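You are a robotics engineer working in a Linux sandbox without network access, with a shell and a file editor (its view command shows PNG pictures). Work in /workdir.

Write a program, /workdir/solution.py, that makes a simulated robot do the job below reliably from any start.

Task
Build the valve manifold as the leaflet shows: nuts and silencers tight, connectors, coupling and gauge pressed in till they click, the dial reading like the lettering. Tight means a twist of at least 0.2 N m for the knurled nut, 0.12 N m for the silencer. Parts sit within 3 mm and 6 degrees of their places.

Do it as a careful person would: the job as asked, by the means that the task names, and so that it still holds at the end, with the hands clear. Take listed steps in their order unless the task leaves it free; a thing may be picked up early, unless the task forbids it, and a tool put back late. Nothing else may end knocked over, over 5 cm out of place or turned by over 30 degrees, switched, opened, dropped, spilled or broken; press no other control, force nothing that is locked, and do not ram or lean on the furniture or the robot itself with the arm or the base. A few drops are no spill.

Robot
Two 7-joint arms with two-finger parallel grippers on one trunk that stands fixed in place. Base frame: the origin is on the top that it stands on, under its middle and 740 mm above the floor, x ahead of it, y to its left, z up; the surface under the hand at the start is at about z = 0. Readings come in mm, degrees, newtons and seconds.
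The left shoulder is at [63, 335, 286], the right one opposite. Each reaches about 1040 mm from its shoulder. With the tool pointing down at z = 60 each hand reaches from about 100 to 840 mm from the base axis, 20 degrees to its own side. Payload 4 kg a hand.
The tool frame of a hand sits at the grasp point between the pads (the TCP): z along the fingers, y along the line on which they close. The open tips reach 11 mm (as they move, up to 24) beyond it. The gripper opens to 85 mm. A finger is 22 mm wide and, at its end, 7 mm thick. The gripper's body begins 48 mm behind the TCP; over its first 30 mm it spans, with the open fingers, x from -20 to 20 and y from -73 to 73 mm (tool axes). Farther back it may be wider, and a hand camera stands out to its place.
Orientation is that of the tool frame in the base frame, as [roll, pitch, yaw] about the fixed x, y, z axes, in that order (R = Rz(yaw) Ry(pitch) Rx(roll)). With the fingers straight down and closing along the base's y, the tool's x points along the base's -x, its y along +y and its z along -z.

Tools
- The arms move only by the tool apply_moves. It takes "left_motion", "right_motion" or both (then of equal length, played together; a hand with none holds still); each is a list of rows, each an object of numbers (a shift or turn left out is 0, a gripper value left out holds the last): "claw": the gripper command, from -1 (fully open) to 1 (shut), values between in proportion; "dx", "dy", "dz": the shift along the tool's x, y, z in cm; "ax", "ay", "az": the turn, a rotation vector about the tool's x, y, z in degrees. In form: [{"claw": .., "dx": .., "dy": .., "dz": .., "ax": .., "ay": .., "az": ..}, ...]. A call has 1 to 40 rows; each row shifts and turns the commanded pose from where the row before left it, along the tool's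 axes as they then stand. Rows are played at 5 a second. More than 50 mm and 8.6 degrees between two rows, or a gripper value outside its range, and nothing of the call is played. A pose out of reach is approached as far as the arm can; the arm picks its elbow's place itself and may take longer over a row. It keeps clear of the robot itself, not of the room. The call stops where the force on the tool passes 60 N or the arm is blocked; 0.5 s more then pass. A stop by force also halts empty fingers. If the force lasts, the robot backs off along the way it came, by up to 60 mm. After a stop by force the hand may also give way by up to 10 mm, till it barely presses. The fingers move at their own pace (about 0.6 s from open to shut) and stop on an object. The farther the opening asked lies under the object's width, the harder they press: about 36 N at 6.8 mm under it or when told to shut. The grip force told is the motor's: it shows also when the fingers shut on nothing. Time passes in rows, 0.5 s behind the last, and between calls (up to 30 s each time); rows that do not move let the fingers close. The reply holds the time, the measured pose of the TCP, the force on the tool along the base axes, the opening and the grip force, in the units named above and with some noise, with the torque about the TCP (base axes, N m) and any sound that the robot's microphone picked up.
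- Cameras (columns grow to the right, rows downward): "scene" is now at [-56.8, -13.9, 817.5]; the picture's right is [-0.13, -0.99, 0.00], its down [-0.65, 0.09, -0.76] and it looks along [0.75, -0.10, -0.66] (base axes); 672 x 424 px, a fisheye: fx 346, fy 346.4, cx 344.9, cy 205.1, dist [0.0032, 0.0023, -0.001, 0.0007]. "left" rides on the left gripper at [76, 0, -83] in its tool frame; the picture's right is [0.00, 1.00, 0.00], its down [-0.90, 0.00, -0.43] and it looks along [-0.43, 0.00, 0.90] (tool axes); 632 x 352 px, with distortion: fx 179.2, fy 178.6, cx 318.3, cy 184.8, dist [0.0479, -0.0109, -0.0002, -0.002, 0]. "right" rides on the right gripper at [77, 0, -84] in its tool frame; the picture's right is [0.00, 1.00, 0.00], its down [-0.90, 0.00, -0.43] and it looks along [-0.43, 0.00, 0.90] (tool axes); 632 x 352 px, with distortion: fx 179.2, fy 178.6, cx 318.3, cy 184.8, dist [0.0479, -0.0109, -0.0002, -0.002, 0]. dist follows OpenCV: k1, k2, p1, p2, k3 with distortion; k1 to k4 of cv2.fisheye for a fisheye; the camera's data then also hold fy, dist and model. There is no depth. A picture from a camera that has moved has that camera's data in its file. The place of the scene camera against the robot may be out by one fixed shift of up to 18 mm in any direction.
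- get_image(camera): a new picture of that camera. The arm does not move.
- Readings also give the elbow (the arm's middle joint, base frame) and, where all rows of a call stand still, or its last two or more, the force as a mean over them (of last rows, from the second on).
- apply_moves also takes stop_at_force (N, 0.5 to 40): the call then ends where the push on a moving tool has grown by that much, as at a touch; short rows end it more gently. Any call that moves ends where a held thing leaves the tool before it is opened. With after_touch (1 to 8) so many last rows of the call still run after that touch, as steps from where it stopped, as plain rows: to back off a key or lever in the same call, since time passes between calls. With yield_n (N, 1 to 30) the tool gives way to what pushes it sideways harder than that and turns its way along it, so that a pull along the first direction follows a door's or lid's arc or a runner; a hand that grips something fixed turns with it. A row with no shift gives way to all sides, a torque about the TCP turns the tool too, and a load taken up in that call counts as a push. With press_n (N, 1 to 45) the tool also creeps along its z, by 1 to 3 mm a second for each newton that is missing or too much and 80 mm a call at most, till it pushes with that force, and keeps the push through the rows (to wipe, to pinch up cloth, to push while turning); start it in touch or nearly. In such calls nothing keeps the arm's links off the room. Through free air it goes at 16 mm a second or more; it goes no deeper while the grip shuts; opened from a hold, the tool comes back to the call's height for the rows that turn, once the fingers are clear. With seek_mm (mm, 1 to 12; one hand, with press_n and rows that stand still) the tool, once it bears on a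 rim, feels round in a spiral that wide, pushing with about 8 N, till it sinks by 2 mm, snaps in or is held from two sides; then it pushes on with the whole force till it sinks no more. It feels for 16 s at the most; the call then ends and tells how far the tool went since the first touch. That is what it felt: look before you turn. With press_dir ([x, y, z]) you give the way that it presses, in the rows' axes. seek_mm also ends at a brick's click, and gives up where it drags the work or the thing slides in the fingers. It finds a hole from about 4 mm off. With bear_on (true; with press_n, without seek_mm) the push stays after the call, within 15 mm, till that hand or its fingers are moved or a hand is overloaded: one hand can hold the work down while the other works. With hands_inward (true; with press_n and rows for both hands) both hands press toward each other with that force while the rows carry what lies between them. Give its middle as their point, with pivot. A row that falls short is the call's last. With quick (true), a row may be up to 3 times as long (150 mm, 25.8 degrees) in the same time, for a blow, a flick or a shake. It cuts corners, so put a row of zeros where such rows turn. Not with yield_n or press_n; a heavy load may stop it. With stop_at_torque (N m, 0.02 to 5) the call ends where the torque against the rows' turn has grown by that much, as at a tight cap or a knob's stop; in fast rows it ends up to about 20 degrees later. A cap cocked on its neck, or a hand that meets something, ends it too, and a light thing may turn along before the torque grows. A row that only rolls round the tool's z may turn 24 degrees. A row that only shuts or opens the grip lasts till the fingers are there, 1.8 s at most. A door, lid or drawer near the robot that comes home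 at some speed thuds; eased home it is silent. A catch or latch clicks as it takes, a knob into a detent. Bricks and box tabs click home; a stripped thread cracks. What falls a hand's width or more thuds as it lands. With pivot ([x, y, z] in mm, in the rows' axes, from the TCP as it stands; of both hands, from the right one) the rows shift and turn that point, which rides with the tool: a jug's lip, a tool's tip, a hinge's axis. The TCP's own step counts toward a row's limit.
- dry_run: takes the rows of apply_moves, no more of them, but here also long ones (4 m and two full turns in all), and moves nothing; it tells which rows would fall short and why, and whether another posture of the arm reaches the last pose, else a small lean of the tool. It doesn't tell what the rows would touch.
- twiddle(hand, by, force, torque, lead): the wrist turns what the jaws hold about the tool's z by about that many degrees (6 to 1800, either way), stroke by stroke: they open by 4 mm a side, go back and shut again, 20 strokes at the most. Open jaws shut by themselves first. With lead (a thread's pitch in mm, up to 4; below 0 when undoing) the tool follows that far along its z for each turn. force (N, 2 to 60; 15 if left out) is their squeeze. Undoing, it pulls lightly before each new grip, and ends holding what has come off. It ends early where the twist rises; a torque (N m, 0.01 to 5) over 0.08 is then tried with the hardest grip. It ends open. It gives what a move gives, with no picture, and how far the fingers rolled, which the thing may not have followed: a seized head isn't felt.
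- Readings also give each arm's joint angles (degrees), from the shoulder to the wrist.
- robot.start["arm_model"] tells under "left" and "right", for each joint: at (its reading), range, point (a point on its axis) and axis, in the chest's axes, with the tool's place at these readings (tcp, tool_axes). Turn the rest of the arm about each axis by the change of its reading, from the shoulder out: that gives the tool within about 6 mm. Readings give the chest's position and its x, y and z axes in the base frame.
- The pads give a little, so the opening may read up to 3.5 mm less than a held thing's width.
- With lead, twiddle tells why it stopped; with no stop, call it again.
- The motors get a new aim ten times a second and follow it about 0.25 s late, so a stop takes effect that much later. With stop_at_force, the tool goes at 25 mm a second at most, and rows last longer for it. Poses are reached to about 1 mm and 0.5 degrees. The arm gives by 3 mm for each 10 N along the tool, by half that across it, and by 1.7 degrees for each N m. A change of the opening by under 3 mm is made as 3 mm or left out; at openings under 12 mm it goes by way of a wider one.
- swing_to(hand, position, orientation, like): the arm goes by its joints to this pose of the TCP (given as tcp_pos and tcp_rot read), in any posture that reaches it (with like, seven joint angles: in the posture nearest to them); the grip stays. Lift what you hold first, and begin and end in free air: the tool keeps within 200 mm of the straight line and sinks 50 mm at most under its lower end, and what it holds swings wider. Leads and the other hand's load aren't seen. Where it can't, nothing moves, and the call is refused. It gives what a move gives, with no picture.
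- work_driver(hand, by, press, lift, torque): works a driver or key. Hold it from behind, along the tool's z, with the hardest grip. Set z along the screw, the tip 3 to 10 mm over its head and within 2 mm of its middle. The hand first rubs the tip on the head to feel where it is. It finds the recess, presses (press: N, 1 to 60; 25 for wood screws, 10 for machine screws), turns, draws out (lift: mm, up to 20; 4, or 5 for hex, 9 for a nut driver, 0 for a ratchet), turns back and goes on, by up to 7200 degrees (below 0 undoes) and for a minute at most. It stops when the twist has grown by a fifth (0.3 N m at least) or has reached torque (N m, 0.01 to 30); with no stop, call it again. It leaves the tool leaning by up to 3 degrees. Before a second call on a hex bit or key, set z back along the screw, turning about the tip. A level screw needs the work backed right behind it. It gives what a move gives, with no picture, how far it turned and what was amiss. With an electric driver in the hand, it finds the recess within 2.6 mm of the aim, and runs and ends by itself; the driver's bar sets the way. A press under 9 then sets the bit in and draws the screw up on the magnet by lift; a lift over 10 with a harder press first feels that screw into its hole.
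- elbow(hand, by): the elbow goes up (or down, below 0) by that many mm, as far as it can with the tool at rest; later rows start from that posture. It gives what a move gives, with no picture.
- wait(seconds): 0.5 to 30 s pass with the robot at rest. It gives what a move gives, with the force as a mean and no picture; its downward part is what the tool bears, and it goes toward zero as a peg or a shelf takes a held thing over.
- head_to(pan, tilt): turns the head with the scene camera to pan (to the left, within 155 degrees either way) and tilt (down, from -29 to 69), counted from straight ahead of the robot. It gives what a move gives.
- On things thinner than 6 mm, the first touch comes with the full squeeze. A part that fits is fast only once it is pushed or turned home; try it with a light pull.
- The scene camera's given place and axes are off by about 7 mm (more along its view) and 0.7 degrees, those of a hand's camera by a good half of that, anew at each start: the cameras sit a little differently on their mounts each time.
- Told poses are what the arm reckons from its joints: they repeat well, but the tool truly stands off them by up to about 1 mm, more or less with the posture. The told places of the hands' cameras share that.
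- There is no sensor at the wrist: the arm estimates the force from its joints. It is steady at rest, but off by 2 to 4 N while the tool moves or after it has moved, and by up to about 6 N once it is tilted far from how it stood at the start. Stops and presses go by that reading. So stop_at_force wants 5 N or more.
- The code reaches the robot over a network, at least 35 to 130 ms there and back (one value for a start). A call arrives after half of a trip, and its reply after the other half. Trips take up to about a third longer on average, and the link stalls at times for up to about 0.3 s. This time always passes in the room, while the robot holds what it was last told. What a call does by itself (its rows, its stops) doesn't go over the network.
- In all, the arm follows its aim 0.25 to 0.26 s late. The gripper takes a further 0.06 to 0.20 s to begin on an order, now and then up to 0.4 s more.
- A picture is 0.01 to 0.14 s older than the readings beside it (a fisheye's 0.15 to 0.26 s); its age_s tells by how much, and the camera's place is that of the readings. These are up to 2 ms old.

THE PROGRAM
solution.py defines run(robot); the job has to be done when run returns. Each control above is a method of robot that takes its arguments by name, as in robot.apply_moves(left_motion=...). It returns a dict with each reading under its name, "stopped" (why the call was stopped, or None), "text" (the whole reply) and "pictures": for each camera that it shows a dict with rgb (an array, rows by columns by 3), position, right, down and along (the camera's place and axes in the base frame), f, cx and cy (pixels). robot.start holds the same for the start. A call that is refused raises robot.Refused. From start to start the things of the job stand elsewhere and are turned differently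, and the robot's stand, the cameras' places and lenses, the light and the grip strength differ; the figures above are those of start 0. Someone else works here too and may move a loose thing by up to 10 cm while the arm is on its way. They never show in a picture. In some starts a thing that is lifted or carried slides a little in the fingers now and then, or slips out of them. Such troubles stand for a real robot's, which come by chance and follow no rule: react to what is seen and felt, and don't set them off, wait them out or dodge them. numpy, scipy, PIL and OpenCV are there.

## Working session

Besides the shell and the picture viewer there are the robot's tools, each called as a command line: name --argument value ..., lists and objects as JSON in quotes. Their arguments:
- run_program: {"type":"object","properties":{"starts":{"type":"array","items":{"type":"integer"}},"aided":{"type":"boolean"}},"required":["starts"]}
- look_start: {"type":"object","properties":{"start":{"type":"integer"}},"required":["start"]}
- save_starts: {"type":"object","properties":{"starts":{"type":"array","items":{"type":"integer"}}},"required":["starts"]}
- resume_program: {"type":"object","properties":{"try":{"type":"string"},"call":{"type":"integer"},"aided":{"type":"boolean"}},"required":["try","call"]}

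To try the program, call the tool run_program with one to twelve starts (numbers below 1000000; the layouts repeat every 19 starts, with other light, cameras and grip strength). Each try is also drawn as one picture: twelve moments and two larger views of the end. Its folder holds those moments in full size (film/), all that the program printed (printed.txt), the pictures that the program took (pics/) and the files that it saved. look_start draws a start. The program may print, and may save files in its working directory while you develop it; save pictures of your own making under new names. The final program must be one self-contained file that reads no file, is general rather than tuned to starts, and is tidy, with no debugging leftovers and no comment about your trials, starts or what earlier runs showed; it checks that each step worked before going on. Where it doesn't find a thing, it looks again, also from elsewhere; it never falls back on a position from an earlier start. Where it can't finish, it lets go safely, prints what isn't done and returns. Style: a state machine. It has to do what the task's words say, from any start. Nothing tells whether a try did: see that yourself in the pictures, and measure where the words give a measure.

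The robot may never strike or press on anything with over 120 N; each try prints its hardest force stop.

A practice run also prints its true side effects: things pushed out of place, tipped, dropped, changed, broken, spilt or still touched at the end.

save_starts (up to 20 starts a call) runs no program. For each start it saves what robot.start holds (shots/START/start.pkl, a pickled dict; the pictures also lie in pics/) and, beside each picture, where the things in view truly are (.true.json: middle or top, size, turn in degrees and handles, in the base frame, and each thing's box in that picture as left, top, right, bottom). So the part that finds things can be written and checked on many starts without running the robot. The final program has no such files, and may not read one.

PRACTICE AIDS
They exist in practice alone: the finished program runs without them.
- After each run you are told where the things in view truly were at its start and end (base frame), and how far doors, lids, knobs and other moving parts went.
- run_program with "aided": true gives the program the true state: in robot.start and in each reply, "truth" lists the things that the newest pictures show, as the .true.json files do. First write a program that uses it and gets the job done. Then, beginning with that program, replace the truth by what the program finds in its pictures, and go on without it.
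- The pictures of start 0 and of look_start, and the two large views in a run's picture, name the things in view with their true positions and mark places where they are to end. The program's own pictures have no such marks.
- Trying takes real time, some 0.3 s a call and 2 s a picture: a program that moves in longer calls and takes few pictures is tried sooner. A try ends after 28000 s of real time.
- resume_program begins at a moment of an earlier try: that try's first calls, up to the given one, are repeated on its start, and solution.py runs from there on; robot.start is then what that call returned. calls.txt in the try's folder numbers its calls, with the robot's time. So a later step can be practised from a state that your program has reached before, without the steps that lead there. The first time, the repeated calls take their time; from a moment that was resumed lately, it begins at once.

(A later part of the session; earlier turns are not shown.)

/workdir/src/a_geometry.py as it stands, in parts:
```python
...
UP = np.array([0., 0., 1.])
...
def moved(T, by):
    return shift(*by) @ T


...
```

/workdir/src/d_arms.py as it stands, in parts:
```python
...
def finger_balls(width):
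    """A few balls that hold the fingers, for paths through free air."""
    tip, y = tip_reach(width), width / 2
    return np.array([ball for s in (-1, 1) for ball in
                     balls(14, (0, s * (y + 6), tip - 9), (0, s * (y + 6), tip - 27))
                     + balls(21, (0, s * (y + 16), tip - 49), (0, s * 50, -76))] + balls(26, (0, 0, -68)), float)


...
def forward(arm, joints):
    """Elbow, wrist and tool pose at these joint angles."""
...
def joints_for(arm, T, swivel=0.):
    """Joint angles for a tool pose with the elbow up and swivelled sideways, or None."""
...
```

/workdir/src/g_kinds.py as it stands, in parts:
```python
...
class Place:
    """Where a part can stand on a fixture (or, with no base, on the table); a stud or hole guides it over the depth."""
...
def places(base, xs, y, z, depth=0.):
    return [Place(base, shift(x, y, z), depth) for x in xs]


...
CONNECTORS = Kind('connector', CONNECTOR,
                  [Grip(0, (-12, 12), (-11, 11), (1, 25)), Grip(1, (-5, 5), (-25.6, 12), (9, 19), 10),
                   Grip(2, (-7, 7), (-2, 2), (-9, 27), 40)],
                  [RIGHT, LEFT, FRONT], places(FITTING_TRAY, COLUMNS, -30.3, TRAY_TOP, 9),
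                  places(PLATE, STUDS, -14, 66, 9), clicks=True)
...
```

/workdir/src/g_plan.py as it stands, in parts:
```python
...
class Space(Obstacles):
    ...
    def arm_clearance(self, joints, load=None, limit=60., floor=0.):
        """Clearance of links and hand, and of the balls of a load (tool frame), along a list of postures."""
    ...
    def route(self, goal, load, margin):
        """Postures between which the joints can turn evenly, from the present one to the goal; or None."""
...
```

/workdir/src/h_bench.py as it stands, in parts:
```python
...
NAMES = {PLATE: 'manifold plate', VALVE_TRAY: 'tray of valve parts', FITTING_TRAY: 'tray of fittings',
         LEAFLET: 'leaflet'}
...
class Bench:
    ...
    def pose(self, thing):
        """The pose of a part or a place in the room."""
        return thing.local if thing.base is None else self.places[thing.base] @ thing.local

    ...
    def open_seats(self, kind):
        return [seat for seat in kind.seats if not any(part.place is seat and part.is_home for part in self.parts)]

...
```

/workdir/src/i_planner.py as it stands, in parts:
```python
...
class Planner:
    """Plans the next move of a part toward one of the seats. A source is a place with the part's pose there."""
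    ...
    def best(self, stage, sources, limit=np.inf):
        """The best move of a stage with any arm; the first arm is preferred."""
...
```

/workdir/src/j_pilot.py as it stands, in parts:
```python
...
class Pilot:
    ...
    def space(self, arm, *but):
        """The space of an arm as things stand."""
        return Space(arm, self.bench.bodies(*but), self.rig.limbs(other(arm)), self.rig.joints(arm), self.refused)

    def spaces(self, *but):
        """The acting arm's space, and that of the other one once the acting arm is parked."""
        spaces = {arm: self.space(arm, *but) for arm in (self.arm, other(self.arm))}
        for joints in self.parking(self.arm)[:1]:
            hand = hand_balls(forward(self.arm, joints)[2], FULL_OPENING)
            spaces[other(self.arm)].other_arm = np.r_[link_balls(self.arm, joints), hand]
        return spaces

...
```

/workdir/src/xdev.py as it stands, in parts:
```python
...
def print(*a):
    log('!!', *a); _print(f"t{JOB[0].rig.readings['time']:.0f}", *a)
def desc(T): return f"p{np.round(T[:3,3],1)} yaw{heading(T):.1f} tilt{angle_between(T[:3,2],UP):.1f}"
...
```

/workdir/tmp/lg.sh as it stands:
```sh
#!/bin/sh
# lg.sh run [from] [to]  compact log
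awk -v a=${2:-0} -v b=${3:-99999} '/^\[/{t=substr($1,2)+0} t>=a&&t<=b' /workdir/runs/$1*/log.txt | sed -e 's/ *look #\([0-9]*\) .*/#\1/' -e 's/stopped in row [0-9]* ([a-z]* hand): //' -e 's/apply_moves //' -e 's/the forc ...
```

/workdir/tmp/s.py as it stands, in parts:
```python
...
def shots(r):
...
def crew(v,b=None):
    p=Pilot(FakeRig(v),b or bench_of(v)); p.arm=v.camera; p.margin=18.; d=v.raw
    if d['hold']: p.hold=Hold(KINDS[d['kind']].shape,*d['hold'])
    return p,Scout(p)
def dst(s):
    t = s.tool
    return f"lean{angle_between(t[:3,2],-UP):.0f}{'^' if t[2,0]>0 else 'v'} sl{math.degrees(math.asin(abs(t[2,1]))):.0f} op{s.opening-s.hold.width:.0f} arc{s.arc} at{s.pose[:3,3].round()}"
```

```bash
cd /workdir; cat src/i_planner.py
```

```text
# ---------------------------------------------------------------------------
# Holds, and the choice of one that serves to take a part up and to put it down
# ---------------------------------------------------------------------------

OPENINGS = ((14, 0), (10, 6), (7, 14))
DEPTHS = (-7, -4, -1.5, .5, 2.5, 4.5, 6.5, 8.5, 10.5, 13, 16)
SIDESTEPS = (0, 3.5, -3.5, 7, -7, 10, -10)
ARM_CHANGE = 30.


class Hold:
    """The tool's pose in a part's frame; a straight hold has the tool's z down the part's axis."""

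    def __init__(self, shape, tool, width, cost=0., is_straight=False):
        self.shape, self.tool, self.width, self.cost, self.is_straight = shape, tool, width, cost, is_straight
        self.lean = math.degrees(math.acos(min(max(-tool[2, 2], -1.), 1.)))

    def is_possible(self):
        return self.shape.distance(carry(self.tool, finger_points(round(self.width + 8)))).min() > 1

    def at(self, tool):
        """The same grip with the tool elsewhere on the part."""
        off_axis = math.hypot(*carry(tool, (0, 0, tip_reach(self.width) - 4))[:2])
        is_straight = self.is_straight and off_axis < 2.5 and abs(tool[2, 2]) > .99
        return Hold(self.shape, tool, self.width, self.cost, is_straight)

    def load(self):
        """Balls, in the tool frame, that hold the fingers and the part."""
        part = [(*carry(inverse(self.tool), solid.middle), .8 * solid.radius) for solid in self.shape.solids]
        return np.r_[finger_balls(round(self.width)), part]


@functools.lru_cache(maxsize=None)
def holds_of(kind):
    holds = []
    for grip in kind.grips:
        axis, middle = np.eye(3)[grip.axis], (grip.low + grip.high) / 2
        face = np.array(list(itertools.product(np.linspace(-.47, .47, 11), repeat=3))) * (grip.high - grip.low)
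        face = np.unique(face * (1 - axis), axis=0)
        angles = range(0, 360, 15)
        if kind.is_round:
            angles = [0] if grip.axis == 2 else [*range(0, 181, 15), 4]
        options = []
        for sign, angle in itertools.product((1, -1), angles):
            z = rotation(angle * axis) @ (RIGHT if grip.axis == 2 else BOTTOM)
            R = np.c_[np.cross(sign * axis, z), sign * axis, z]
            x, _, along = (face @ R).T
            for side, tip in itertools.product(SIDESTEPS, along.max() - vec(*DEPTHS)):
                covered = (np.abs(x - side) < PAD_HALF - 1.5) & (along < tip - .5) & (along > tip - PAD_LENGTH + 4)
                if covered.any():
                    lever = np.linalg.norm(middle + face[covered].mean(0) - kind.shape.middle)
                    cost = grip.cost + .5 * abs(side) + .4 * lever + 25 * (angle == 4)
                    cost += 2 * max(along[covered].min() + 6 - tip, 0)
                    tool = pose(middle + R @ vec(side, 0, tip - tip_reach(grip.width)), R)
                    options.append((covered.mean(), tool, cost, grip.axis != 2 and angle < 5 and side == 0))
        most = max(share for share, *_ in options)
        holds += [Hold(kind.shape, tool, grip.width, cost + 30 * (1 - share / most), is_straight)
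                  for share, tool, cost, is_straight in options if share > .25 * most]
    return holds


class Stance:
    """A hold at a pose of the part, with the ways for the empty and the loaded hand and the free roll of the tool."""

    def __init__(self, place, T, hold, opening, empty, loaded, arc):
        self.place, self.pose, self.hold, self.tool = place, T, hold, T @ hold.tool
        self.opening, self.empty, self.loaded, self.arc = opening, empty, loaded, arc


class Stances:
    """A table of costs for holds at options (place, pose, cost); guessed at first, and worked out on demand."""

    def __init__(self, space, holds, options, turning=False):
        self.space, self.holds, self.options, self.turning, self.known = space, holds, options, turning, {}
        tools = np.array([T for _, T, _ in options]) @ np.array([hold.tool for hold in holds])[:, None]
        lean = np.degrees(np.arccos(np.clip(-tools[..., 2, 2], -1, 1)))
        slant = np.degrees(np.arcsin(np.minimum(np.abs(tools[..., 2, 1]), 1)))
        reach = np.linalg.norm(tools[..., :3, 3] - WRIST * tools[..., :3, 2] - SHOULDERS[space.arm], axis=-1)
        width, tip = np.array([[hold.width, tip_reach(hold.width)] for hold in holds]).T[..., None]
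        lowest = (tools[..., 2, 3] + tip * tools[..., 2, 2] - PAD_HALF * np.abs(tools[..., 2, 0])
                  - (width / 2 + 7) * np.abs(tools[..., 2, 1]))
        lowest -= [space.level(T[:3, 3]) if place.depth else 0. for place, T, _ in options]
        costs = (.2 * lean + .5 * np.maximum(lean - 45, 0) + slant + .15 * np.maximum(np.abs(reach - 480) - 180, 0)
                 + [cost for _, _, cost in options])
        self.costs = np.where((lean < 69) & (slant < 31) & (reach > 251) & (reach < 727) & (lowest > 0), costs, np.inf)

    def settle(self, h):
        """The cost and the stance for the cheapest option of a hold; None if it has just turned out impossible."""
        k = self.costs[h].argmin()
        if (h, k) not in self.known:
            cost, self.known[h, k] = self.examine(self.holds[h], *self.options[k][:2])
            self.costs[h, k] += cost
        return self.known[h, k] and (self.costs[h, k], self.known[h, k])

    def examine(self, hold, place, T):
        tool, space, impossible = T @ hold.tool, self.space, (np.inf, None)
        under = space.room(tool, hold.width, 0.) if joints_for(space.arm, tool) is not None else 0.
        joints = under > (1.8 if self.turning else .3) and hold.is_possible and space.postures([tool])
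        if not joints:
            return impossible
        cost, opening = min((cost + 10 * (ROOM - room), hold.width + play) if room > .4 else (np.inf, 0)
                            for play, cost in OPENINGS if hold.width + play < FULL_OPENING
                            for room in [space.room(tool, hold.width + play)])
        if not opening or space.room(tool, opening, 0.) < .2:
            return impossible
        arc = space.free_arc(tool, hold.width + 8) if self.turning else (0, FULL_STROKE)
        if arc[1] < 48:
            return impossible
        directions = along_pads(tool)
        fingers, part = carry(tool, finger_points(round(hold.width))), carry(T, hold.shape.points)
        empty = space.way(tool, carry(tool, finger_points(round(opening))), directions, 0.)
        if place.depth:
            loaded = empty and space.way(tool, fingers, [UP], place.depth, part[:, 2].min())
        else:
            loaded = empty and space.way(tool, np.r_[fingers, part], [UP] + directions, 0.)
        if not loaded:
            return impossible
        cost += 3 * max(2.5 - under, 0) + .8 * (25 - space.arm_clearance(joints, limit=25.))
        cost += (FULL_STROKE - arc[1] + arc[0]) / 6 + 10 * sum(1 - way.direction[2] for way in (empty, loaded))
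        return cost + .02 * travel(empty.joints, space.joints), Stance(place, T, hold, opening, empty, loaded, arc)


def cheapest(tables, limit=np.inf):
    """The cost of the best hold that serves in all the tables, and its stance in each; None if over the limit."""
    own = np.array([hold.cost for hold in tables[0].holds])
    best, patience, totals = None, 6000, own + sum(table.costs.min(1) for table in tables)
    while patience and totals.min() < limit:
        h = totals.argmin()
        settled = list(itertools.takewhile(bool, (table.settle(h) for table in tables)))
        totals[h] = own[h] + sum(table.costs[h].min() for table in tables)
        if len(settled) == len(tables):
            costs, stances = zip(*settled)
            if own[h] + sum(costs) < limit:
                limit, patience = own[h] + sum(costs), min(patience, 30 if tables[-1].turning else 150)
                best = (limit, *stances)
        patience -= 1
    return best


class Move:
    """One arm takes a part up at one stance and puts it down at another; with no opening it drags the part."""

    def __init__(self, arm, cost, take, put):
        self.arm, self.cost, self.take, self.put = arm, cost, take, put


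class Planner:
    """Plans the next move of a part toward one of the seats. A source is a place with the part's pose there."""

    def __init__(self, bench, spaces, kind, seats):
        self.bench, self.spaces, self.kind, self.seats = bench, spaces, kind, seats

    def best(self, stage, sources, limit=np.inf):
        """The best move of a stage with any arm; the first arm is preferred."""
        move = None
        for extra, arm in zip((0., ARM_CHANGE), self.spaces):
            plan = stage(self, arm, sources, limit - extra)
            if plan:
                move = Move(arm, plan[0] + extra, *plan[1:])
                limit = move.cost
        return move

    def taking(self, arm, holds, sources, twins=None):
        twins = twins or self.kind.twins
        options = [(place, T @ twin, 10. * (twin[2, 2] < 0)) for place, T in sources for twin in twins]
        return Stances(self.spaces[arm], holds, options)

    def putting(self, arm, holds, places):
        """Stances at the places; a gauge on its seat has to read one way, and a guided part may fall a little."""
        options, kind = [], self.kind
        for place in places:
            rolls = ROLLS if kind.is_round and place not in GAUGES.seats else [HERE]
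            drops = (0., 3.5) if place.depth and (place in kind.pockets or kind is SEALS) else [0.]
            options += [(place, moved(self.bench.pose(place), drop * UP) @ roll, 4 * drop)
                        for roll in rolls for drop in drops]
        turning = bool(kind.thread) and places[0] in kind.seats and holds[0].is_straight
        return Stances(self.spaces[arm], holds, options, turning)

    def seating(self, arm, holds, sources, limit):
        twins = None
        if self.kind is GAUGES:
            holds, twins = [hold.at(roll @ hold.tool) for hold in holds for roll in ROLLS], [HERE]
        return cheapest([self.taking(arm, holds, sources, twins), self.putting(arm, holds, self.seats)], limit)

    def to_seat(self, arm, sources, limit):
        fastened = self.kind.thread or self.kind.clicks
        return self.seating(arm, [h for h in holds_of(self.kind) if h.is_straight or not fastened], sources, limit)

    def to_seat_leaning(self, arm, sources, limit):
        most = 31 if self.kind.clicks else 61 if self.kind.thread else 0
        holds = [hold for hold in holds_of(self.kind) if not hold.is_straight and hold.lean < most]
        return self.seating(arm, holds, sources, limit) if holds else None

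    def in_place(self, arm, sources, limit):
        """A new grip on a part that stands on its seat, for fastening it."""
        place, T = sources[0]
        holds = [hold for hold in holds_of(self.kind) if hold.is_straight or self.kind.clicks and hold.lean < 31]
        if self.kind is GAUGES:
            holds = [hold.at(roll @ hold.tool) for hold in holds for roll in ROLLS]
        plan = cheapest([self.putting(arm, holds, [place])], limit)
        return plan and (*plan, plan[1])

    def to_pocket(self, arm, sources, limit):
        holds, pockets = holds_of(self.kind), [pocket for pocket in self.kind.pockets if self.is_clear(arm, pocket)]
        if not pockets or sources[0][0] in self.kind.pockets:
            return None
        return cheapest([self.taking(arm, holds, sources), self.putting(arm, holds, pockets)], limit)

    def to_rest(self, arm, sources, limit):
        """To a rest on the table from which the part goes on well."""
        holds, best = holds_of(self.kind), None
        taking = self.taking(arm, holds, sources)
        for up in self.kind.rests if np.isfinite(taking.costs).any() else []:
            rests = self.rests(arm, up)
            for _ in range(4):
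                if not rests or not cheapest([taking, self.putting(arm, holds, rests)], limit):
                    break
                onward = [(rest, rest.local) for rest in rests]
                onward = self.best(Planner.to_seat, onward, limit) or self.best(Planner.to_pocket, onward, limit)
                if not onward:
                    break
                plan = cheapest([taking, self.putting(arm, holds, [onward.take.place])], limit - onward.cost)
                if plan:
                    limit = plan[0] + onward.cost
                    best = (limit, *plan[1:])
                    break
                rests.remove(onward.take.place)
        return best

    def to_the_open(self, arm, sources, limit):
        holds, rests = holds_of(self.kind), [rest for up in self.kind.rests for rest in self.rests(arm, up)]
        rests = [rest for rest in rests if gap(rest.local, sources[0][1])[0] > 60]
        return rests and cheapest([self.taking(arm, holds, sources), self.putting(arm, holds, rests)], limit)

    def by_dragging(self, arm, sources, limit):
        """Shut fingers bear on a part that can't be gripped, and draw it away from what it lies against."""
        (place, T), space, shape = sources[0], self.spaces[arm], self.kind.shape
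        skin, points = carry(T, shape.skin[0]), carry(T, shape.points) + ROOM * UP
        top, least = skin[skin[:, 2] > skin[:, 2].max() - 1.5].mean(0), space.clearance(as_balls(points), 1.) - 1
        options = []
        for by in (carry(turn(2, a), (45, 0, 0)) for a in range(0, 360, 20)):
            if all(space.clearance(as_balls(points + share * by), least) >= least for share in (.1, .2, .4, .7, 1)):
                cost = 3 * (40 - space.clearance(as_balls(points + by), 40., -100.))
                options += [(cost + abs(pitch), by, down(yaw, pitch))
                            for yaw in range(0, 360, 30) for pitch in (0, -15, -30, -45, 15, 30)]
        for cost, by, tool in sorted(options, key=lambda option: option[0]) if not place.depth else []:
            tips = carry(tool, finger_points(0))
            tool = moved(tool, top - tips[tips[:, 2] < tips[:, 2].min() + .5].mean(0))
            if cost < limit and all(space.room(moved(tool, share * by), 0, 0.) > .8 for share in (0, .3, .6, 1)):
                hold, ends = Hold(shape, inverse(T) @ tool, 0.), (tool, moved(tool, by))
                ways = [space.way(end, carry(end, finger_points(0)), along_pads(end), 0.) for end in ends]
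                if all(ways) and space.postures(ends):
                    return (cost, *(Stance(place, end @ inverse(hold.tool), hold, 0., way, way, None)
                                    for end, way in zip(ends, ways)))
        return None

    def place_for(self, arm, hold, in_pocket):
        """A stance for a part that is held already: at a seat if that can be, else at a pocket or on the table."""
        unturned = Hold(hold.shape, hold.tool, hold.width)
        choices = [(hold, self.seats), (unturned, self.seats * (hold.lean < 35 or not self.kind.clicks)),
                   (hold, [pocket for pocket in self.kind.pockets if in_pocket and self.is_clear(arm, pocket)]),
                   (hold, [rest for up in self.kind.rests for rest in self.rests(arm, up)])]
        for held, places in choices[not hold.is_straight:]:
            plan = places and cheapest([self.putting(arm, [held], places)])
            if plan:
                return plan[1]
        return None

    def is_clear(self, arm, place):
        """Whether nothing lies in the way of a part at this place."""
        points = carry(self.bench.pose(place), self.kind.shape.points) + (place.depth + 4) * UP
        return self.bench.is_free(place) and self.spaces[arm].clearance(as_balls(points), 2.) >= 2

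    def rests(self, arm, up):
        return [Place(None, moved(self.kind.lying(up, yaw), spot))
                for spot in self.open_spots(arm) for yaw in range(0, 360, 30)]

    def open_spots(self, arm):
        """Points of the table between the fixtures and the robot that have much room around them."""
        corners = [carry(self.bench.places[f], f.corners) for f in (*WORK, LEAFLET)]
        hull = cv2.convexHull(np.concatenate(corners + [TRUNK.corners])[:, :2].astype(np.float32))
        spots, chosen = [], []
        for x, y in itertools.product(range(120, 800, 20), range(-700, 700, 20)):
            reach = math.hypot(x - SHOULDERS[arm][0], y - SHOULDERS[arm][1])
            if 220 < reach < 640 and cv2.pointPolygonTest(hull, (x, y), True) > 40:
                room = self.spaces[arm].clearance(vec((x, y, 10, 0)), 110., -200.)
                away = np.linalg.norm(self.bench.pose(self.kind.pockets[0])[:2, 3] - (x, y))
                spots.append((room - .05 * abs(reach - 420) - .04 * away, room, vec(x, y, 0)))
        for _, room, spot in sorted(spots, key=lambda spot: -spot[0]):
            if room > 45 and all(np.linalg.norm(spot - other) > 100 for other in chosen):
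                chosen.append(spot)
        return chosen[:2]


STAGES = (Planner.to_seat, Planner.to_pocket, Planner.to_seat_leaning, Planner.to_rest, Planner.to_the_open,
          Planner.by_dragging)
```

```bash
cd /workdir; cat src/g_plan.py
```

```text
# ---------------------------------------------------------------------------
# Free space: postures, views and ways through the air
# ---------------------------------------------------------------------------

SAFE_LEVEL, ROOM, STROKE_STEP, FULL_STROKE = 122., 3.5, 12, 168
VIEW_LEANS = ((0, 10), (0, 25), (15, 20), (30, 15), (-20, 10), (-35, 5), (-30, 20))


def down(yaw=0., pitch=0.):
    """The fingers pointing down, leaning toward the yaw by the pitch; the camera is on the other side."""
    return turn(2, yaw) @ turn(1, 180 - pitch)


def as_balls(points, radius=0.):
    return np.c_[points, np.full(len(points), radius)]


def travel(a, b):
    return float(np.abs(a - b).max())


def along_pads(tool):
    """Directions in which a hand can leave what lies between its pads, the steepest first."""
    steepest = unit(UP - tool[2, 1] * tool[:3, 1])
    return [steepest, unit(steepest - tool[:3, 2]), -tool[:3, 2]]


class Way:
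    """From a tool pose along a direction to a bend, and on to a top where the hand is over everything."""

    def __init__(self, direction, bend, top, joints):
        self.direction, self.bend, self.top, self.joints = direction, bend, top, joints


class Obstacles:
    """The table with the robot's trunk and some bodies on it."""

    def __init__(self, bodies):
        self.bodies = list(bodies) + [(TRUNK, HERE)]
        self.frames = [inverse(T) for _, T in self.bodies]
        self.middles = np.array([carry(T, shape.middle) for shape, T in self.bodies])
        self.radii = np.array([shape.radius for shape, _ in self.bodies])

    def clearance(self, balls, limit, floor=0.):
        """Least distance from the balls to the bodies and to a level, up to the limit."""
        centres, radii = balls[:, :3], balls[:, 3]
        least = min(limit, (centres[:, 2] - radii).min() - floor)
        boxed = np.clip(self.middles, centres.min(0), centres.max(0))
        for i in np.flatnonzero(np.linalg.norm(boxed - self.middles, axis=1) < self.radii + radii.max() + limit):
            shape, local = self.bodies[i][0], carry(self.frames[i], centres)
            near = np.maximum(shape.low - local, local - shape.high).max(1) - radii < least
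            if near.any():
                least = min(least, (shape.distance(local[near]) - radii[near]).min())
        return least

    def level(self, point):
        """Height of the plate or tray under a point, else that of the table."""
        above = vec(point[0], point[1], 500)
        drops = [shape.solids[0].entry(carry(T, above), -UP[None])[0]
                 for (shape, _), T in zip(self.bodies, self.frames) if shape in WORK]
        return 500 - min(drops + [500.])


class Space(Obstacles):
    """What one arm has to keep clear of."""

    def __init__(self, arm, bodies, other_arm, joints, refused=()):
        super().__init__(bodies)
        self.arm, self.other_arm, self.joints, self.refused = arm, other_arm, joints, refused

    def arm_clearance(self, joints, load=None, limit=60., floor=0.):
        """Clearance of links and hand, and of the balls of a load (tool frame), along a list of postures."""
        balls = []
        for q in joints:
            T = forward(self.arm, q)[2]
            balls += [link_balls(self.arm, q)[2:], hand_balls(T)]
            if load is not None:
                balls.append(np.c_[carry(T, load[:, :3]), load[:, 3]])
        balls = np.concatenate(balls)
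        apart = np.linalg.norm(balls[:, None, :3] - self.other_arm[:, :3], axis=2) - balls[:, 3:] - self.other_arm[:, 3]
        return min(self.clearance(balls, limit, floor), apart.min() - 15)

    def postures(self, poses, margin=8., load=None):
        """Joint angles for tool poses that follow one another, or None."""
        if any(arm == self.arm and (np.array(gap(T, P)) < (12, 8)).all() for arm, P in self.refused for T in poses):
            return None
        for swivel in (0, 25, -25, 50, -50):
            joints = [joints_for(self.arm, T, swivel) for T in poses]
            if any(q is None for q in joints) or max(travel(q, joints[0]) for q in joints) > 100:
                continue
            if self.arm_clearance(joints, load, margin) >= margin:
                return joints
        return None

    def room(self, tool, width, lift=ROOM):
        """The room about the fingers; when lifted, that at their sides."""
        return self.clearance(as_balls(carry(tool, finger_points(round(width))) + lift * UP), ROOM)

    def way(self, tool, points, directions, depth, lowest=np.inf):
        """The way along the first of the directions in which the points come free."""
        balls = hand_balls(tool)
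        least = self.clearance(as_balls(points), 1.) - .7
        lowest = min(lowest, points[:, 2].min(), (balls[:, 2] - balls[:, 3]).min())
        inward = unit((SHOULDERS[self.arm] - tool[:3, 3]) * (1, 1, 0))
        for direction, pull in itertools.product(directions, (0, 45)):
            bend = max(45., depth + 12) * direction
            top = bend + max(SAFE_LEVEL - lowest - bend[2], 0.) * UP + pull * inward
            shifts = [k * direction for k in (4, 10, 18, 30, 45)] + [(2 * bend + top) / 3, (bend + 2 * top) / 3]
            if all(self.clearance(as_balls(points + by), least) >= least for by in shifts):
                joints = self.postures([tool, moved(tool, bend), moved(tool, top)])
                if joints:
                    return Way(direction, moved(tool, bend), moved(tool, top), joints[-1])
        return None

    def free_arc(self, tool, width):
        """How far the tool can roll back and on."""
        arc = [0, 0]
        for end, step in ((1, STROKE_STEP), (0, -STROKE_STEP)):
            while arc[1] - arc[0] < FULL_STROKE and (end or arc[1] >= 48):
                rolls = [tool @ turn(2, arc[end] + k * step) for k in (0, 1)]
                if self.room(rolls[1], width) < ROOM or not self.postures(rolls):
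                    break
                arc[end] += step
        return arc

    def viewpoint(self, target, distance, load, margin, unlike=(), obliquity=10.):
        """A tool pose, with its joints, whose camera sees the target: near the present one, unlike some others."""
        options = []
        for yaw, (pitch, slant) in itertools.product(range(0, 360, 30), VIEW_LEANS):
            T = down(yaw, pitch)
            eye = target - distance * (T @ turn(1, -slant))[:3, 2]
            T = moved(T, eye - T[:3, :3] @ CAMERA)
            joints = joints_for(self.arm, T)
            if joints is not None:
                cost = travel(joints, self.joints) + 2 * abs(pitch) + 4 * abs(abs(pitch + slant) - obliquity)
                cost += sum(max(0., 130 - gap(T, P)[1]) ** 2 / 25 for P in unlike)
                options.append((cost, len(options), T, eye))
        for _, _, T, eye in sorted(options):
            joints = self.postures([T], margin, load)
            if joints and not hidden(eye, target[None], self.bodies, 110.)[0]:
                return T, joints[0]
        return None

    def route(self, goal, load, margin):
        """Postures between which the joints can turn evenly, from the present one to the goal; or None."""
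        floor = SAFE_LEVEL - 20 - margin
        margin = self.arm_clearance([self.joints, goal], load, margin, floor) - 3

        def is_free(a, b):
            steps = np.linspace(a, b, 2 + int(travel(a, b) / 2.5))
            return all(self.arm_clearance(steps[k::3], load, margin, floor) >= margin for k in (1, 0, 2) if k < len(steps))

        if is_free(self.joints, goal):
            return [goal]
        nodes = np.array([self.joints, goal] + [q for q in self.detours(goal) if q is not None and is_free(q, q)])
        costs, free = np.abs(nodes[:, None] - nodes).max(2) + 30, set()
        for _ in range(600):
            lengths, before = dijkstra(costs, indices=0, return_predecessors=True)
            if np.isinf(lengths[1]):
                break
            path = [1]
            while path[0]:
                path.insert(0, before[path[0]])
            for a, b in zip(path, path[1:]):
                if (a, b) not in free and not is_free(nodes[a], nodes[b]):
                    costs[a, b] = costs[b, a] = np.inf
                    break
                free.add((a, b))
            else:
                return list(nodes[path[1:]])
        return None

    def detours(self, goal):
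        """Postures beside the direct way: raised, with the fingers down, or drawn in toward the shoulder."""
        for joints in np.linspace(self.joints, goal, 3):
            _, wrist, T = forward(self.arm, joints)
            upright = pose(wrist - WRIST * UP, aligning(T[:3, 2], -UP) @ T[:3, :3])
            for by, tool, swivel in itertools.product((50, 110, 190), (T, upright), (0, 30, -30)):
                yield joints_for(self.arm, moved(tool, by * UP), swivel)
            for reach, height in itertools.product((400, 300), (250, 330, 420)):
                yield self.drawn_in(joints, reach, height)

    def drawn_in(self, joints, reach, height):
        """The hand pointing down near its shoulder, in the direction in which the wrist lies at these joints."""
        x, y, _ = forward(self.arm, joints)[1] - SHOULDERS[self.arm]
        near = self.outward(math.degrees(math.atan2(y, x)), reach, height)
        return None if near is None else np.r_[near[:6], joints[6]]

    def outward(self, azimuth, reach, height):
        place = SHOULDERS[self.arm] * (1, 1, 0) + carry(turn(2, azimuth), (reach, 0, height))
        return joints_for(self.arm, moved(down(azimuth + 180), place))
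```

```bash
cd /workdir; W=170 tmp/lg.sh 021_start84 1520 1760 | head -90
```

```text
[1522s release| add connector p[399.2 266.4 66.3] yaw-136.4 tilt0.1 placed|#110
[1526s verify| standing connector c-0.1 m0.82 [-0.6 -0.3 0.7 0.5 -0.4 -1.1]| -> HOME
[1526s choose| PLAN left c81 w38 table | lean15v sl0 op14 at[97. 145. 12.] | lean15v sl0 op14 at[129. -133. 12.] cpu11
[1526s approach|#111| part c2.4 m0.93 [0. -0.1 -0.4 0.1 0. 0 ]|#112| part c2.0 m0.89 [0 -0.2 -0.2 -0.3 0. 0 ]
[1545s grasp| feel short-0.3 miss[0 0.5] | grip 38.1
[1554s carry|#113| hold [0.2 -0.1 -0.1 -1.3 0.1 0.1] 0.77/0.85 
[1559s insert|#114| hold [0 0.2 0 0 -0.1 0 ] 0.72/0.86 | feel short1.5 miss[0.1 0.2] h-0.2
[1566s release| add connector p[129. -133.2 12. ] yaw0.0 tilt90.0 loose|#115
[1571s choose| PLAN left c52 w38 pocket | lean45^ sl0 op14 at[129. -133. 12.] | lean45v sl0 op14 at[250. 117. 22.] cpu2
[1571s approach|!! Setback in approach: there is no free way
[1574s recover
[1574s choose| PLAN left c53 w38 pocket | lean45^ sl0 op14 at[129. -133. 12.] | lean45v sl0 op14 at[250. 117. 22.] cpu3
[1574s approach|!! Setback in approach: there is no free way
[1578s recover
[1578s choose| PLAN left c54 w38 pocket | lean60^ sl0 op14 at[129. -133. 12.] | lean30v sl0 op14 at[250. 117. 22.] cpu5
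[1578s approach|!! Setback in approach: there is no free way
[1584s recover
[1584s choose| PLAN left c54 w38 pocket | lean60^ sl0 op14 at[129. -133. 12.] | lean30v sl0 op14 at[250. 117. 22.] cpu5
[1584s approach|!! Setback in approach: there is no free way
[1591s recover
[1591s choose| PLAN left c56 w38 pocket | lean45^ sl0 op14 at[129. -133. 12.] | lean45v sl0 op14 at[250. 117. 22.] cpu7
[1591s approach|!! Setback in approach: there is no free way
[1599s recover
[1599s choose| PLAN left c57 w38 pocket | lean60^ sl0 op14 at[129. -133. 12.] | lean30v sl0 op14 at[250. 117. 22.] cpu7
[1599s approach|!! Setback in approach: there is no free way
[1607s recover
[1607s choose| PLAN left c57 w38 pocket | lean60^ sl0 op14 at[129. -133. 12.] | lean30v sl0 op14 at[250. 117. 22.] cpu4
[1607s approach|!! Setback in approach: there is no free way
[1612s recover
[1612s choose| PLAN left c57 w38 pocket | lean45^ sl0 op14 at[129. -133. 12.] | lean45v sl0 op14 at[250. 117. 22.] cpu5
[1612s approach|!! Setback in approach: there is no free way
[1618s recover
[1618s choose| PLAN left c58 w38 pocket | lean45^ sl0 op14 at[129. -133. 12.] | lean45v sl0 op14 at[250. 117. 22.] cpu5
[1618s approach|!! Setback in approach: there is no free way
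[1624s recover
[1624s choose| PLAN left c64 w38 pocket | lean60^ sl0 op14 at[129. -133. 12.] | lean30v sl0 op14 at[250. 117. 22.] cpu5
[1624s approach|!! Setback in approach: there is no free way
[1630s recover
[1630s choose| PLAN left c64 w38 pocket | lean60^ sl0 op14 at[129. -133. 12.] | lean30v sl0 op14 at[250. 117. 22.] cpu7
[1630s approach|!! Setback in approach: there is no free way
[1639s recover
[1639s choose| PLAN right c90 w38 pocket | lean45v sl0 op14 at[129. -133. 12.] | lean45^ sl0 op14 at[250. 117. 22.] cpu9
[1639s approach|!! Setback in approach: there is no free way
[1657s recover
[1657s choose| PLAN right c61 w38 pocket | lean45v sl0 op14 at[129. -133. 12.] | lean45^ sl0 op14 at[250. 117. 22.] cpu1
[1657s approach|!! Setback in approach: there is no free way
[1662s recover
[1662s choose| PLAN right c61 w38 pocket | lean45v sl0 op14 at[129. -133. 12.] | lean45^ sl0 op14 at[250. 117. 22.] cpu2
[1662s approach|!! Setback in approach: there is no free way
[1667s recover
[1667s choose| PLAN right c66 w38 pocket | lean45v sl0 op14 at[129. -133. 12.] | lean45^ sl0 op14 at[250. 117. 22.] cpu2
[1667s approach|!! Setback in approach: there is no free way
[1673s recover
[1673s choose| PLAN right c66 w38 pocket | lean45v sl0 op14 at[129. -133. 12.] | lean45^ sl0 op14 at[250. 117. 22.] cpu2
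[1673s approach|!! Setback in approach: there is no free way
[1678s recover
[1678s choose| PLAN right c71 w38 pocket | lean45v sl0 op14 at[129. -133. 12.] | lean45^ sl0 op14 at[250. 117. 22.] cpu2
[1678s approach|#116| part c0.4 m0.86 [0 0.7 1.4 0.2 0 0 ]|#117| part c-0.0 m0.86 [0 0.1 -0.1 -0.4 0 0 ]
[1696s grasp| feel short0.5 miss[0.4 -0.1] | grip 38.1
[1705s carry|!! Setback in carry: there is no free way
[1705s recover
[1705s rethink
[1705s carry| REFUSED swing_to it found no way there; nothing moved| REFUSED swing_to it found no way there; nothing moved|#118| hold [-1.7 -0.6 1.8 -0.9 1.3 0. ] 1.18/0.
[1726s insert|#119| hold [-0.1 0.2 -0.1 -0.5 0.1 0.1] 1.22/0.82 
[1731s rethink
[1731s carry|#120| hold [0.3 0. 0.1 -0.1 0.2 0. ] 1.26/0.84 
[1733s insert|#121| hold [0.2 -0.1 0. -0.4 0 0. ] 1.23/0.82 | c832 z58.0 w38.1 stop:force | feel short2.9 miss[0.6 0.4] h1.0
[1740s release| add connector p[250.6 118.2 22. ] yaw-135.0 tilt0.0 placed|#122
[1744s verify| standing connector c1.5 m0.73 [-0.2 -0.3 -0.3 0.2 -0.1 -1.1]| -> standing
[1744s choose| PLAN left c45 w24 seat | lean0^ sl0 op14 at[251. 119. 22.] | lean0v sl0 op14 at[441. 307. 66.] cpu0
[1744s approach|#123| refit tings m0.93 d[1.9 0.8 0. ]| part c1.4 m0.76 [-0.1 -0.2 0. 0. 0. 0.7]|#124| part c1.0 m0.80 [-0.9 -0.3 0. 0. 0. 1. ]
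```

```bash
cd /workdir; W=170 tmp/lg.sh 021_start82 1780 2000 | head -70; cat tmp/r1.py
```

```text
[1781s release| add connector p[489.1 360.9 66.2] yaw93.2 tilt0.0 placed|#119
[1785s verify| refit plate m0.76 d[0.2 0. 0. ]| standing connector c1.9 m0.75 [0.2 0.2 0.7 -0.2 0.3 -0.6]| -> HOME
[1785s search|#120|#121| refit tings m1.00 d[0.3 0.1 0 ]| identify gauge c-0.4 m0.49 M0.23 p[234.1 -118.2 20.1] yaw-74.7 tilt90.0|#122|#123| refit tings m1.00 d[-0.1 0 0.
[1809s examine|#124|#125| identify gauge c0.8 m0.65 M1.30 p[237. -124.8 20.1] yaw-36.0 tilt90.0| add gauge p[237. -124.8 20.1] yaw-36.0 tilt90.0 loose
[1822s choose| PLAN left c65 w40 pocket | lean33v sl15 op14 at[237. -125. 20.] | lean60^ sl0 op14 at[298. -16. 22.] cpu3
[1822s approach|!! Setback in approach: there is no free way
[1828s recover
[1828s choose| PLAN left c81 w40 pocket | lean33^ sl15 op14 at[237. -125. 20.] | lean60v sl0 op14 at[298. -16. 22.] cpu4
[1828s approach|!! Setback in approach: there is no free way
[1833s recover
[1833s choose| PLAN left c97 w40 pocket | lean41v sl30 op14 at[237. -125. 20.] | lean60^ sl0 op14 at[298. -16. 22.] cpu3
[1833s approach|#126| part c-1.0 m0.70 [0.4 -0.2 0.1 -0.1 -0.2 0. ]
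[1845s examine|#127|#128
[1863s search|#129|#130| identify gauge c0.6 m0.64 M1.16 p[236.7 -125. 20.1] yaw-35.5 tilt90.0| add gauge p[236.7 -125. 20.1] yaw-35.5 tilt90.0 loose
[1876s examine|#131|#132| identify gauge c0.7 m0.71 M1.35 p[237. -124.5 20.1] yaw-36.3 tilt90.0| add gauge p[237. -124.5 20.1] yaw-36.3 tilt90.0 loose
[1887s choose| PLAN left c98 w40 pocket | lean41v sl30 op14 at[237. -124. 20.] | lean60^ sl0 op14 at[298. -16. 22.] cpu3
[1887s approach|#133| part c-1.0 m0.69 [0. 0 0.2 -0.2 -0.3 0 ]
[1902s examine|#134|#135
[1921s search|#136|#137| identify gauge c0.6 m0.69 M1.24 p[237.3 -123.9 20.1] yaw-35.5 tilt90.0| add gauge p[237.3 -123.9 20.1] yaw-35.5 tilt90.0 loose
[1934s examine|#138|#139| identify gauge c0.7 m0.69 M1.32 p[236.9 -124.7 20.1] yaw-35.9 tilt90.0| add gauge p[236.9 -124.7 20.1] yaw-35.9 tilt90.0 loose
[1944s choose| PLAN left c98 w40 pocket | lean41v sl30 op14 at[237. -125. 20.] | lean60^ sl0 op14 at[298. -16. 22.] cpu3
[1944s approach|#140| part c-1.0 m0.70 [0.3 -0.2 0. -0.1 -0.2 0 ]
[1960s examine|#141|#142
[1978s search|#143|#144| identify gauge c0.5 m0.63 M1.08 p[236.1 -123.7 20.1] yaw-28.9 tilt90.0| add gauge p[236.1 -123.7 20.1] yaw-28.9 tilt90.0 loose
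[1990s examine|#145|#146| identify gauge c0.7 m0.70 M1.32 p[237.3 -124.3 20.1] yaw-36.6 tilt90.0| add gauge p[237.3 -124.3 20.1] yaw-36.6 tilt90.0 loose
[1999s choose| PLAN left c98 w40 pocket | lean41v sl30 op14 at[237. -124. 20.] | lean60^ sl0 op14 at[298. -16. 22.] cpu3
[1999s approach|#147| part c-1.0 m0.68 [0.4 -0.2 0.7 -0.4 -0.6 0 ]
exec(open('/workdir/tmp/s.py').read())
S=shots('019_start6'); v=S[129]; p,sc=crew(v); b=p.bench
part=[q for q in b.parts if q.kind is CONNECTORS and not q.is_home][0]
pl=Planner(b,p.spaces(part),CONNECTORS,b.open_seats(CONNECTORS))
m=pl.best(Planner.to_pocket,[(Place(None,part.local),b.pose(part))])
print(m.arm,dst(m.take),dst(m.put)); print(m.take.loaded.joints,m.put.loaded.joints,desc(m.put.loaded.top),desc(m.take.loaded.top))
sp=p.space('right',part); sp.joints=m.take.loaded.joints; load=m.take.hold.load()
for q in (m.take.loaded.joints,m.put.loaded.joints): print(sp.arm_clearance([q],load,60,84), forward('right',q)[:2])
print([round(sp.arm_clearance([q],load,60,84)) for q in np.linspace(m.take.loaded.joints,m.put.loaded.joints,30)])
t=time.time(); print(sp.route(m.put.loaded.joints,load,18),time.time()-t)
t=time.time()
for i in range(20): sp.arm_clearance([q]*10,load,18,84)
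print((time.time()-t)/200)
rng=np.random.default_rng(0); ok=0; ts=[]
Q=[]
while len(Q)<60:
    T=moved(down(rng.uniform(0,360),rng.uniform(-55,55)),(rng.uniform(100,550),rng.uniform(-300,400),rng.uniform(150,200)))
    q=sp.postures([T],12,load)
    if q: Q.append(q[0])
n=[]
for a,c in zip(Q,Q[1:]):
    sp.joints=a; t=time.time(); r=sp.route(c,load,18); ts.append(time.time()-t); n.append(len(r) if r else 0)
print(n,np.round(sorted(ts)[-6:],1))
```

```bash
cd /workdir; cat src/d_arms.py; cat > tmp/r2.py <<'E'
exec(open('/workdir/tmp/s.py').read())
S=shots('021_start84'); v=S[115]; p,sc=crew(v); b=p.bench; p.hold=None
part=[q for q in b.parts if q.kind is CONNECTORS and not q.is_home][0]
print({NAMES.get(f,'wall'):desc(T) for f,T in b.places.items()})
pl=Planner(b,p.spaces(part),CONNECTORS,b.open_seats(CONNECTORS))
m=pl.best(Planner.to_pocket,[(Place(None,part.local),b.pose(part))])
print(m.arm,dst(m.take),dst(m.put)); print(m.take.empty.joints,desc(m.take.empty.top))
sp=p.space('left'); print(sp.joints, desc(p.tool), sp.other_arm.round())
sp.joints=joints_for('left',moved(p.tool,80*UP))
load=finger_balls(52)
for q in (sp.joints,m.take.empty.joints): print(q, sp.arm_clearance([q],load,60,84), forward('left',q)[:2])
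print([round(sp.arm_clearance([q],load,60,84)) for q in np.linspace(sp.joints,m.take.empty.joints,30)])
t=time.time(); print(sp.route(m.take.empty.joints,load,18),time.time()-t)
E
python tmp/r2.py
```

```text
# ---------------------------------------------------------------------------
# The robot's own build: gripper, joints, and the parts that stand still
# ---------------------------------------------------------------------------

UPPER_ARM, FOREARM, WRIST = 420.8, 314.4, 309.5
SHOULDERS = {'left': vec(60, 330, 286), 'right': vec(60, -330, 286)}
SENSES = {'left': vec(-1, 1, 1, 1, 1, 1, 1), 'right': vec(1, 1, -1, 1, -1, 1, -1)}
JOINT_LOW, JOINT_HIGH = vec(-171, -123, -171, 5, -171, -114, -167), vec(171, 123, 171, 143.5, 171, 114, 167)
CAMERA = vec(76, 0, -83)
PAD_HALF, PAD_LENGTH, FULL_OPENING = 11., 38., 85.
HALF_TURN = np.diag([-1., -1., 1.])


def tip_reach(width):
    """How far the fingertips stand beyond the TCP at this opening."""
    return 11 + .94 * (math.sqrt(57.15 ** 2 - (min(width, FULL_OPENING) / 2 - 4.9) ** 2) - 43.04)


def finger_solids(width):
    tip, y = tip_reach(width), width / 2
    solids = []
    for side in (np.eye(4), turn(2, 180)):
        knuckle = [(y, tip - 38), (y + 14, tip - 37), (y + 31, tip - 44), (y + 32, tip - 52),
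                   (62 + y / 7, -64 - y / 2.3), (56 + y / 7, -72 - y / 2.3), (8, -86), (8, -72)]
        solids += [block((-PAD_HALF, PAD_HALF), (y, y + 7), (tip - PAD_LENGTH, tip), 'hand', frame=side),
                   prism([(y + 7, tip - 5), (y + 13.5, tip - 9), (y + 13.5, tip - 40), (y + 7, tip - 40)],
                         (-10, 10), 'hand', side),
                   prism(knuckle, (-15, 15), 'hand', side)]
    return solids + [prism([(-20, -48), (20, -48), (40, -80), (-40, -80)], (-20, 20), 'hand')]


@functools.lru_cache(maxsize=None)
def hand_shape(width):
    return Shape(finger_solids(width), spacing=4)


@functools.lru_cache(maxsize=None)
def finger_points(width):
    """Points over the fingers, their links and the palm."""
    shape = hand_shape(width)
    return np.concatenate([shape.corners, shape.points, shape.skin[0]])


def balls(radius, *centres):
    return [(*centre, radius) for centre in centres]


HAND_BALLS = np.array(
    balls(22, *[(0, y, -82) for y in (-22, 0, 22)])
    + balls(41, *[(0, 0, z) for z in range(-118, -260, -22)])
    + balls(13, *[(-45, y, z) for y in (-8, 8) for z in (-91, -109)])
    + balls(13, *[(x, y, z) for x, z in ((72, -91), (88, -98), (80, -106), (64, -102)) for y in (-6, 6)])
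    + balls(10, (52, 0, -110), (42, 0, -116))
    + balls(21, *[(x, y, -151) for x in (46, 68) for y in (-25, 0, 25)])
    + balls(50, (0, 0, -280)) + balls(66, (0, 0, -WRIST)), float)


@functools.lru_cache(maxsize=None)
def finger_balls(width):
    """A few balls that hold the fingers, for paths through free air."""
    tip, y = tip_reach(width), width / 2
    return np.array([ball for s in (-1, 1) for ball in
                     balls(14, (0, s * (y + 6), tip - 9), (0, s * (y + 6), tip - 27))
                     + balls(21, (0, s * (y + 16), tip - 49), (0, s * 50, -76))] + balls(26, (0, 0, -68)), float)


TRUNK = Shape([rod(0, 25, 52, 'robot'), block((-40, 76), (-27, 27), (60, 108), 'robot'), rod(0, 100, 36, 'robot'),
               Solid([[(x + dx, y, z) for x, y in ((25, 25), (-25, 25), (-25, -25), (25, -25))]
                      for dx, z in ((-15, 100), (-85, 850))], 'robot')]
              + [rod(0, 340, 52, 'robot', shift(*SHOULDERS[arm][:2]), 12) for arm in ARMS], spacing=20)


def joint_turn(axis, degrees):
    return turn(axis, degrees)[:3, :3]


def forward(arm, joints):
    """Elbow, wrist and tool pose at these joint angles."""
    a = SENSES[arm] * joints
    R = joint_turn(2, a[0]) @ joint_turn(1, a[1])
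    elbow = SHOULDERS[arm] + UPPER_ARM * R[:, 2]
    R = R @ joint_turn(2, a[2]) @ joint_turn(1, a[3])
    wrist = elbow + FOREARM * R[:, 2]
    R = R @ joint_turn(2, a[4]) @ joint_turn(1, a[5]) @ joint_turn(2, a[6]) @ HALF_TURN
    return elbow, wrist, pose(wrist + WRIST * R[:, 2], R)


def joints_for(arm, T, swivel=0.):
    """Joint angles for a tool pose with the elbow up and swivelled sideways, or None."""
    reach = T[:3, 3] - WRIST * T[:3, 2] - SHOULDERS[arm]
    length = math.sqrt(reach @ reach)
    if not 200 < length < UPPER_ARM + FOREARM - 8 or math.hypot(*reach[:2]) < 80:
        return None
    line = reach / length
    along = (UPPER_ARM ** 2 - FOREARM ** 2 + length ** 2) / (2 * length)
    upward = unit(UP - line[2] * line)
    sideways = unit(vec(-line[1], line[0], 0))
    elbow = along * line + math.sqrt(UPPER_ARM ** 2 - along ** 2) * (
        math.cos(math.radians(swivel)) * upward + math.sin(math.radians(swivel)) * sideways)
    sign = 1. if elbow[:2] @ line[:2] >= 0 else -1.
    a = np.zeros(7)
    a[0] = math.degrees(math.atan2(sign * elbow[1], sign * elbow[0]))
    a[1] = sign * math.degrees(math.acos(min(elbow[2] / UPPER_ARM, 1.)))
    R = joint_turn(2, a[0]) @ joint_turn(1, a[1])
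    x, y, z = (reach - elbow) @ R / FOREARM
    a[2], a[3] = math.degrees(math.atan2(y, x)), math.degrees(math.acos(min(z, 1.)))
    M = (R @ joint_turn(2, a[2]) @ joint_turn(1, a[3])).T @ T[:3, :3] @ HALF_TURN
    a[4:] = np.degrees([math.atan2(M[1, 2], M[0, 2]), math.acos(min(M[2, 2], 1.)), math.atan2(M[2, 1], -M[2, 0])])
    if abs(a[4]) > 110:
        a[4:] = wrap(a[4] + 180), -a[5], wrap(a[6] + 180)
    joints = SENSES[arm] * a
    return joints if (joints > JOINT_LOW).all() and (joints < JOINT_HIGH).all() else None


def link_balls(arm, joints):
    """Balls that hold the upper arm and the forearm."""
    elbow, wrist, _ = forward(arm, joints)
    upper = SHOULDERS[arm] + np.linspace(.35, 1, 6)[:, None] * (elbow - SHOULDERS[arm])
    lower = elbow + np.linspace(.15, .85, 5)[:, None] * (wrist - elbow)
    return np.r_[np.c_[upper, np.full(6, 64.)], np.c_[lower, np.full(5, 56.)]]


def hand_balls(T, width=None):
    """Balls that hold a hand at this pose; with an opening, its fingers too."""
    local = HAND_BALLS if width is None else np.r_[HAND_BALLS, finger_balls(round(width))]
    return np.c_[carry(T, local[:, :3]), local[:, 3]]
{'leaflet': 'p[564.08 132.3    0.01] yaw-139.14 tilt0.00', 'tray of valve parts': 'p[616.86 438.13  -0.02] yaw-126.79 tilt0.01', 'manifold plate': 'p[408.76 256.42   0.24] yaw-136.33 tilt0.08', 'tray of fittings': 'p[228.65  52.16  -0.03] yaw-135.00 tilt0.03', 'wall': 'p[729.13 -33.57   0.02] yaw-135.14 tilt0.00'}
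left lean45^ sl0 op14 arc(0, 168) at[ 129. -133.   12.] lean45v sl0 op14 arc(0, 168) at[250. 117.  22.]
[144.03  59.23  61.79  93.85  -5.67  55.18 -93.54] p[ 101.92 -140.    144.25] yaw0.00 tilt135.00
[ 70.9  44.3 -34.9 101.1  50.7  53.9  46.6] p[ 114.7 -138.8   73.2] yaw-180.00 tilt164.84 [[  39. -338.  432.   64.]
 [  31. -340.  486.   64.]
 [  23. -343.  540.   64.]
 [  15. -346.  594.   64.]
 [   7. -349.  648.   64.]
 [  -1. -352.  702.   64.]
 [  44. -336.  700.   56.]
 [  95. -317.  698.   56.]
 [ 147. -298.  696.   56.]
 [ 199. -280.  694.   56.]
 [ 250. -261.  692.   56.]
 [ 287. -224.  462.   22.]
 [ 295. -245.  462.   22.]
 [ 302. -265.  462.   22.]
 [ 295. -244.  498.   41.]
 [ 295. -244.  520.   41.]
 [ 295. -244.  542.   41.]
 [ 294. -244.  564.   41.]
 [ 294. -244.  586.   41.]
 [ 294. -244.  608.   41.]
 [ 294. -244.  630.   41.]
 [ 250. -252.  471.   13.]
 [ 250. -252.  489.   13.]
 [ 255. -267.  471.   13.]
 [ 255. -267.  489.   13.]
 [ 360. -214.  471.   13.]
 [ 364. -225.  471.   13.]
 [ 375. -209.  478.   13.]
 [ 379. -220.  478.   13.]
 [ 368. -211.  486.   13.]
 [ 372. -223.  486.   13.]
 [ 353. -217.  482.   13.]
 [ 357. -228.  482.   13.]
 [ 343. -227.  490.   10.]
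 [ 334. -230.  496.   10.]
 [ 329. -205.  531.   21.]
 [ 338. -228.  531.   21.]
 [ 346. -252.  531.   21.]
 [ 350. -197.  531.   21.]
 [ 358. -221.  531.   21.]
 [ 367. -244.  531.   21.]
 [ 294. -244.  660.   50.]
 [ 294. -244.  690.   66.]
 [ 286. -220.  367.   14.]
 [ 286. -220.  385.   14.]
 [ 282. -211.  407.   21.]
 [ 277. -198.  456.   21.]
 [ 304. -269.  367.   14.]
 [ 304. -269.  385.   14.]
 [ 307. -279.  407.   21.]
 [ 312. -292.  456.   21.]
 [ 295. -245.  448.   26.]]
[93.21 30.83  0.   97.6  19.21 52.59 75.09] 11.068287457142318 (array([ 47.91, 114.67, 647.33]), array([  34.1 , -131.24,  451.92]))
[144.03  59.23  61.79  93.85  -5.67  55.18 -93.54] 20.3564210686323 (array([-232.6 ,  117.62,  501.29]), array([-116.93, -140.  ,  363.1 ]))
[11, 6, 1, -4, -9, -13, -20, -26, -35, -42, -51, -59, -68, -77, -76, -67, -58, -49, -40, -40, -33, -24, -16, -7, -8, -5, 4, 12, 21, 20]
None 0.2919633388519287
```

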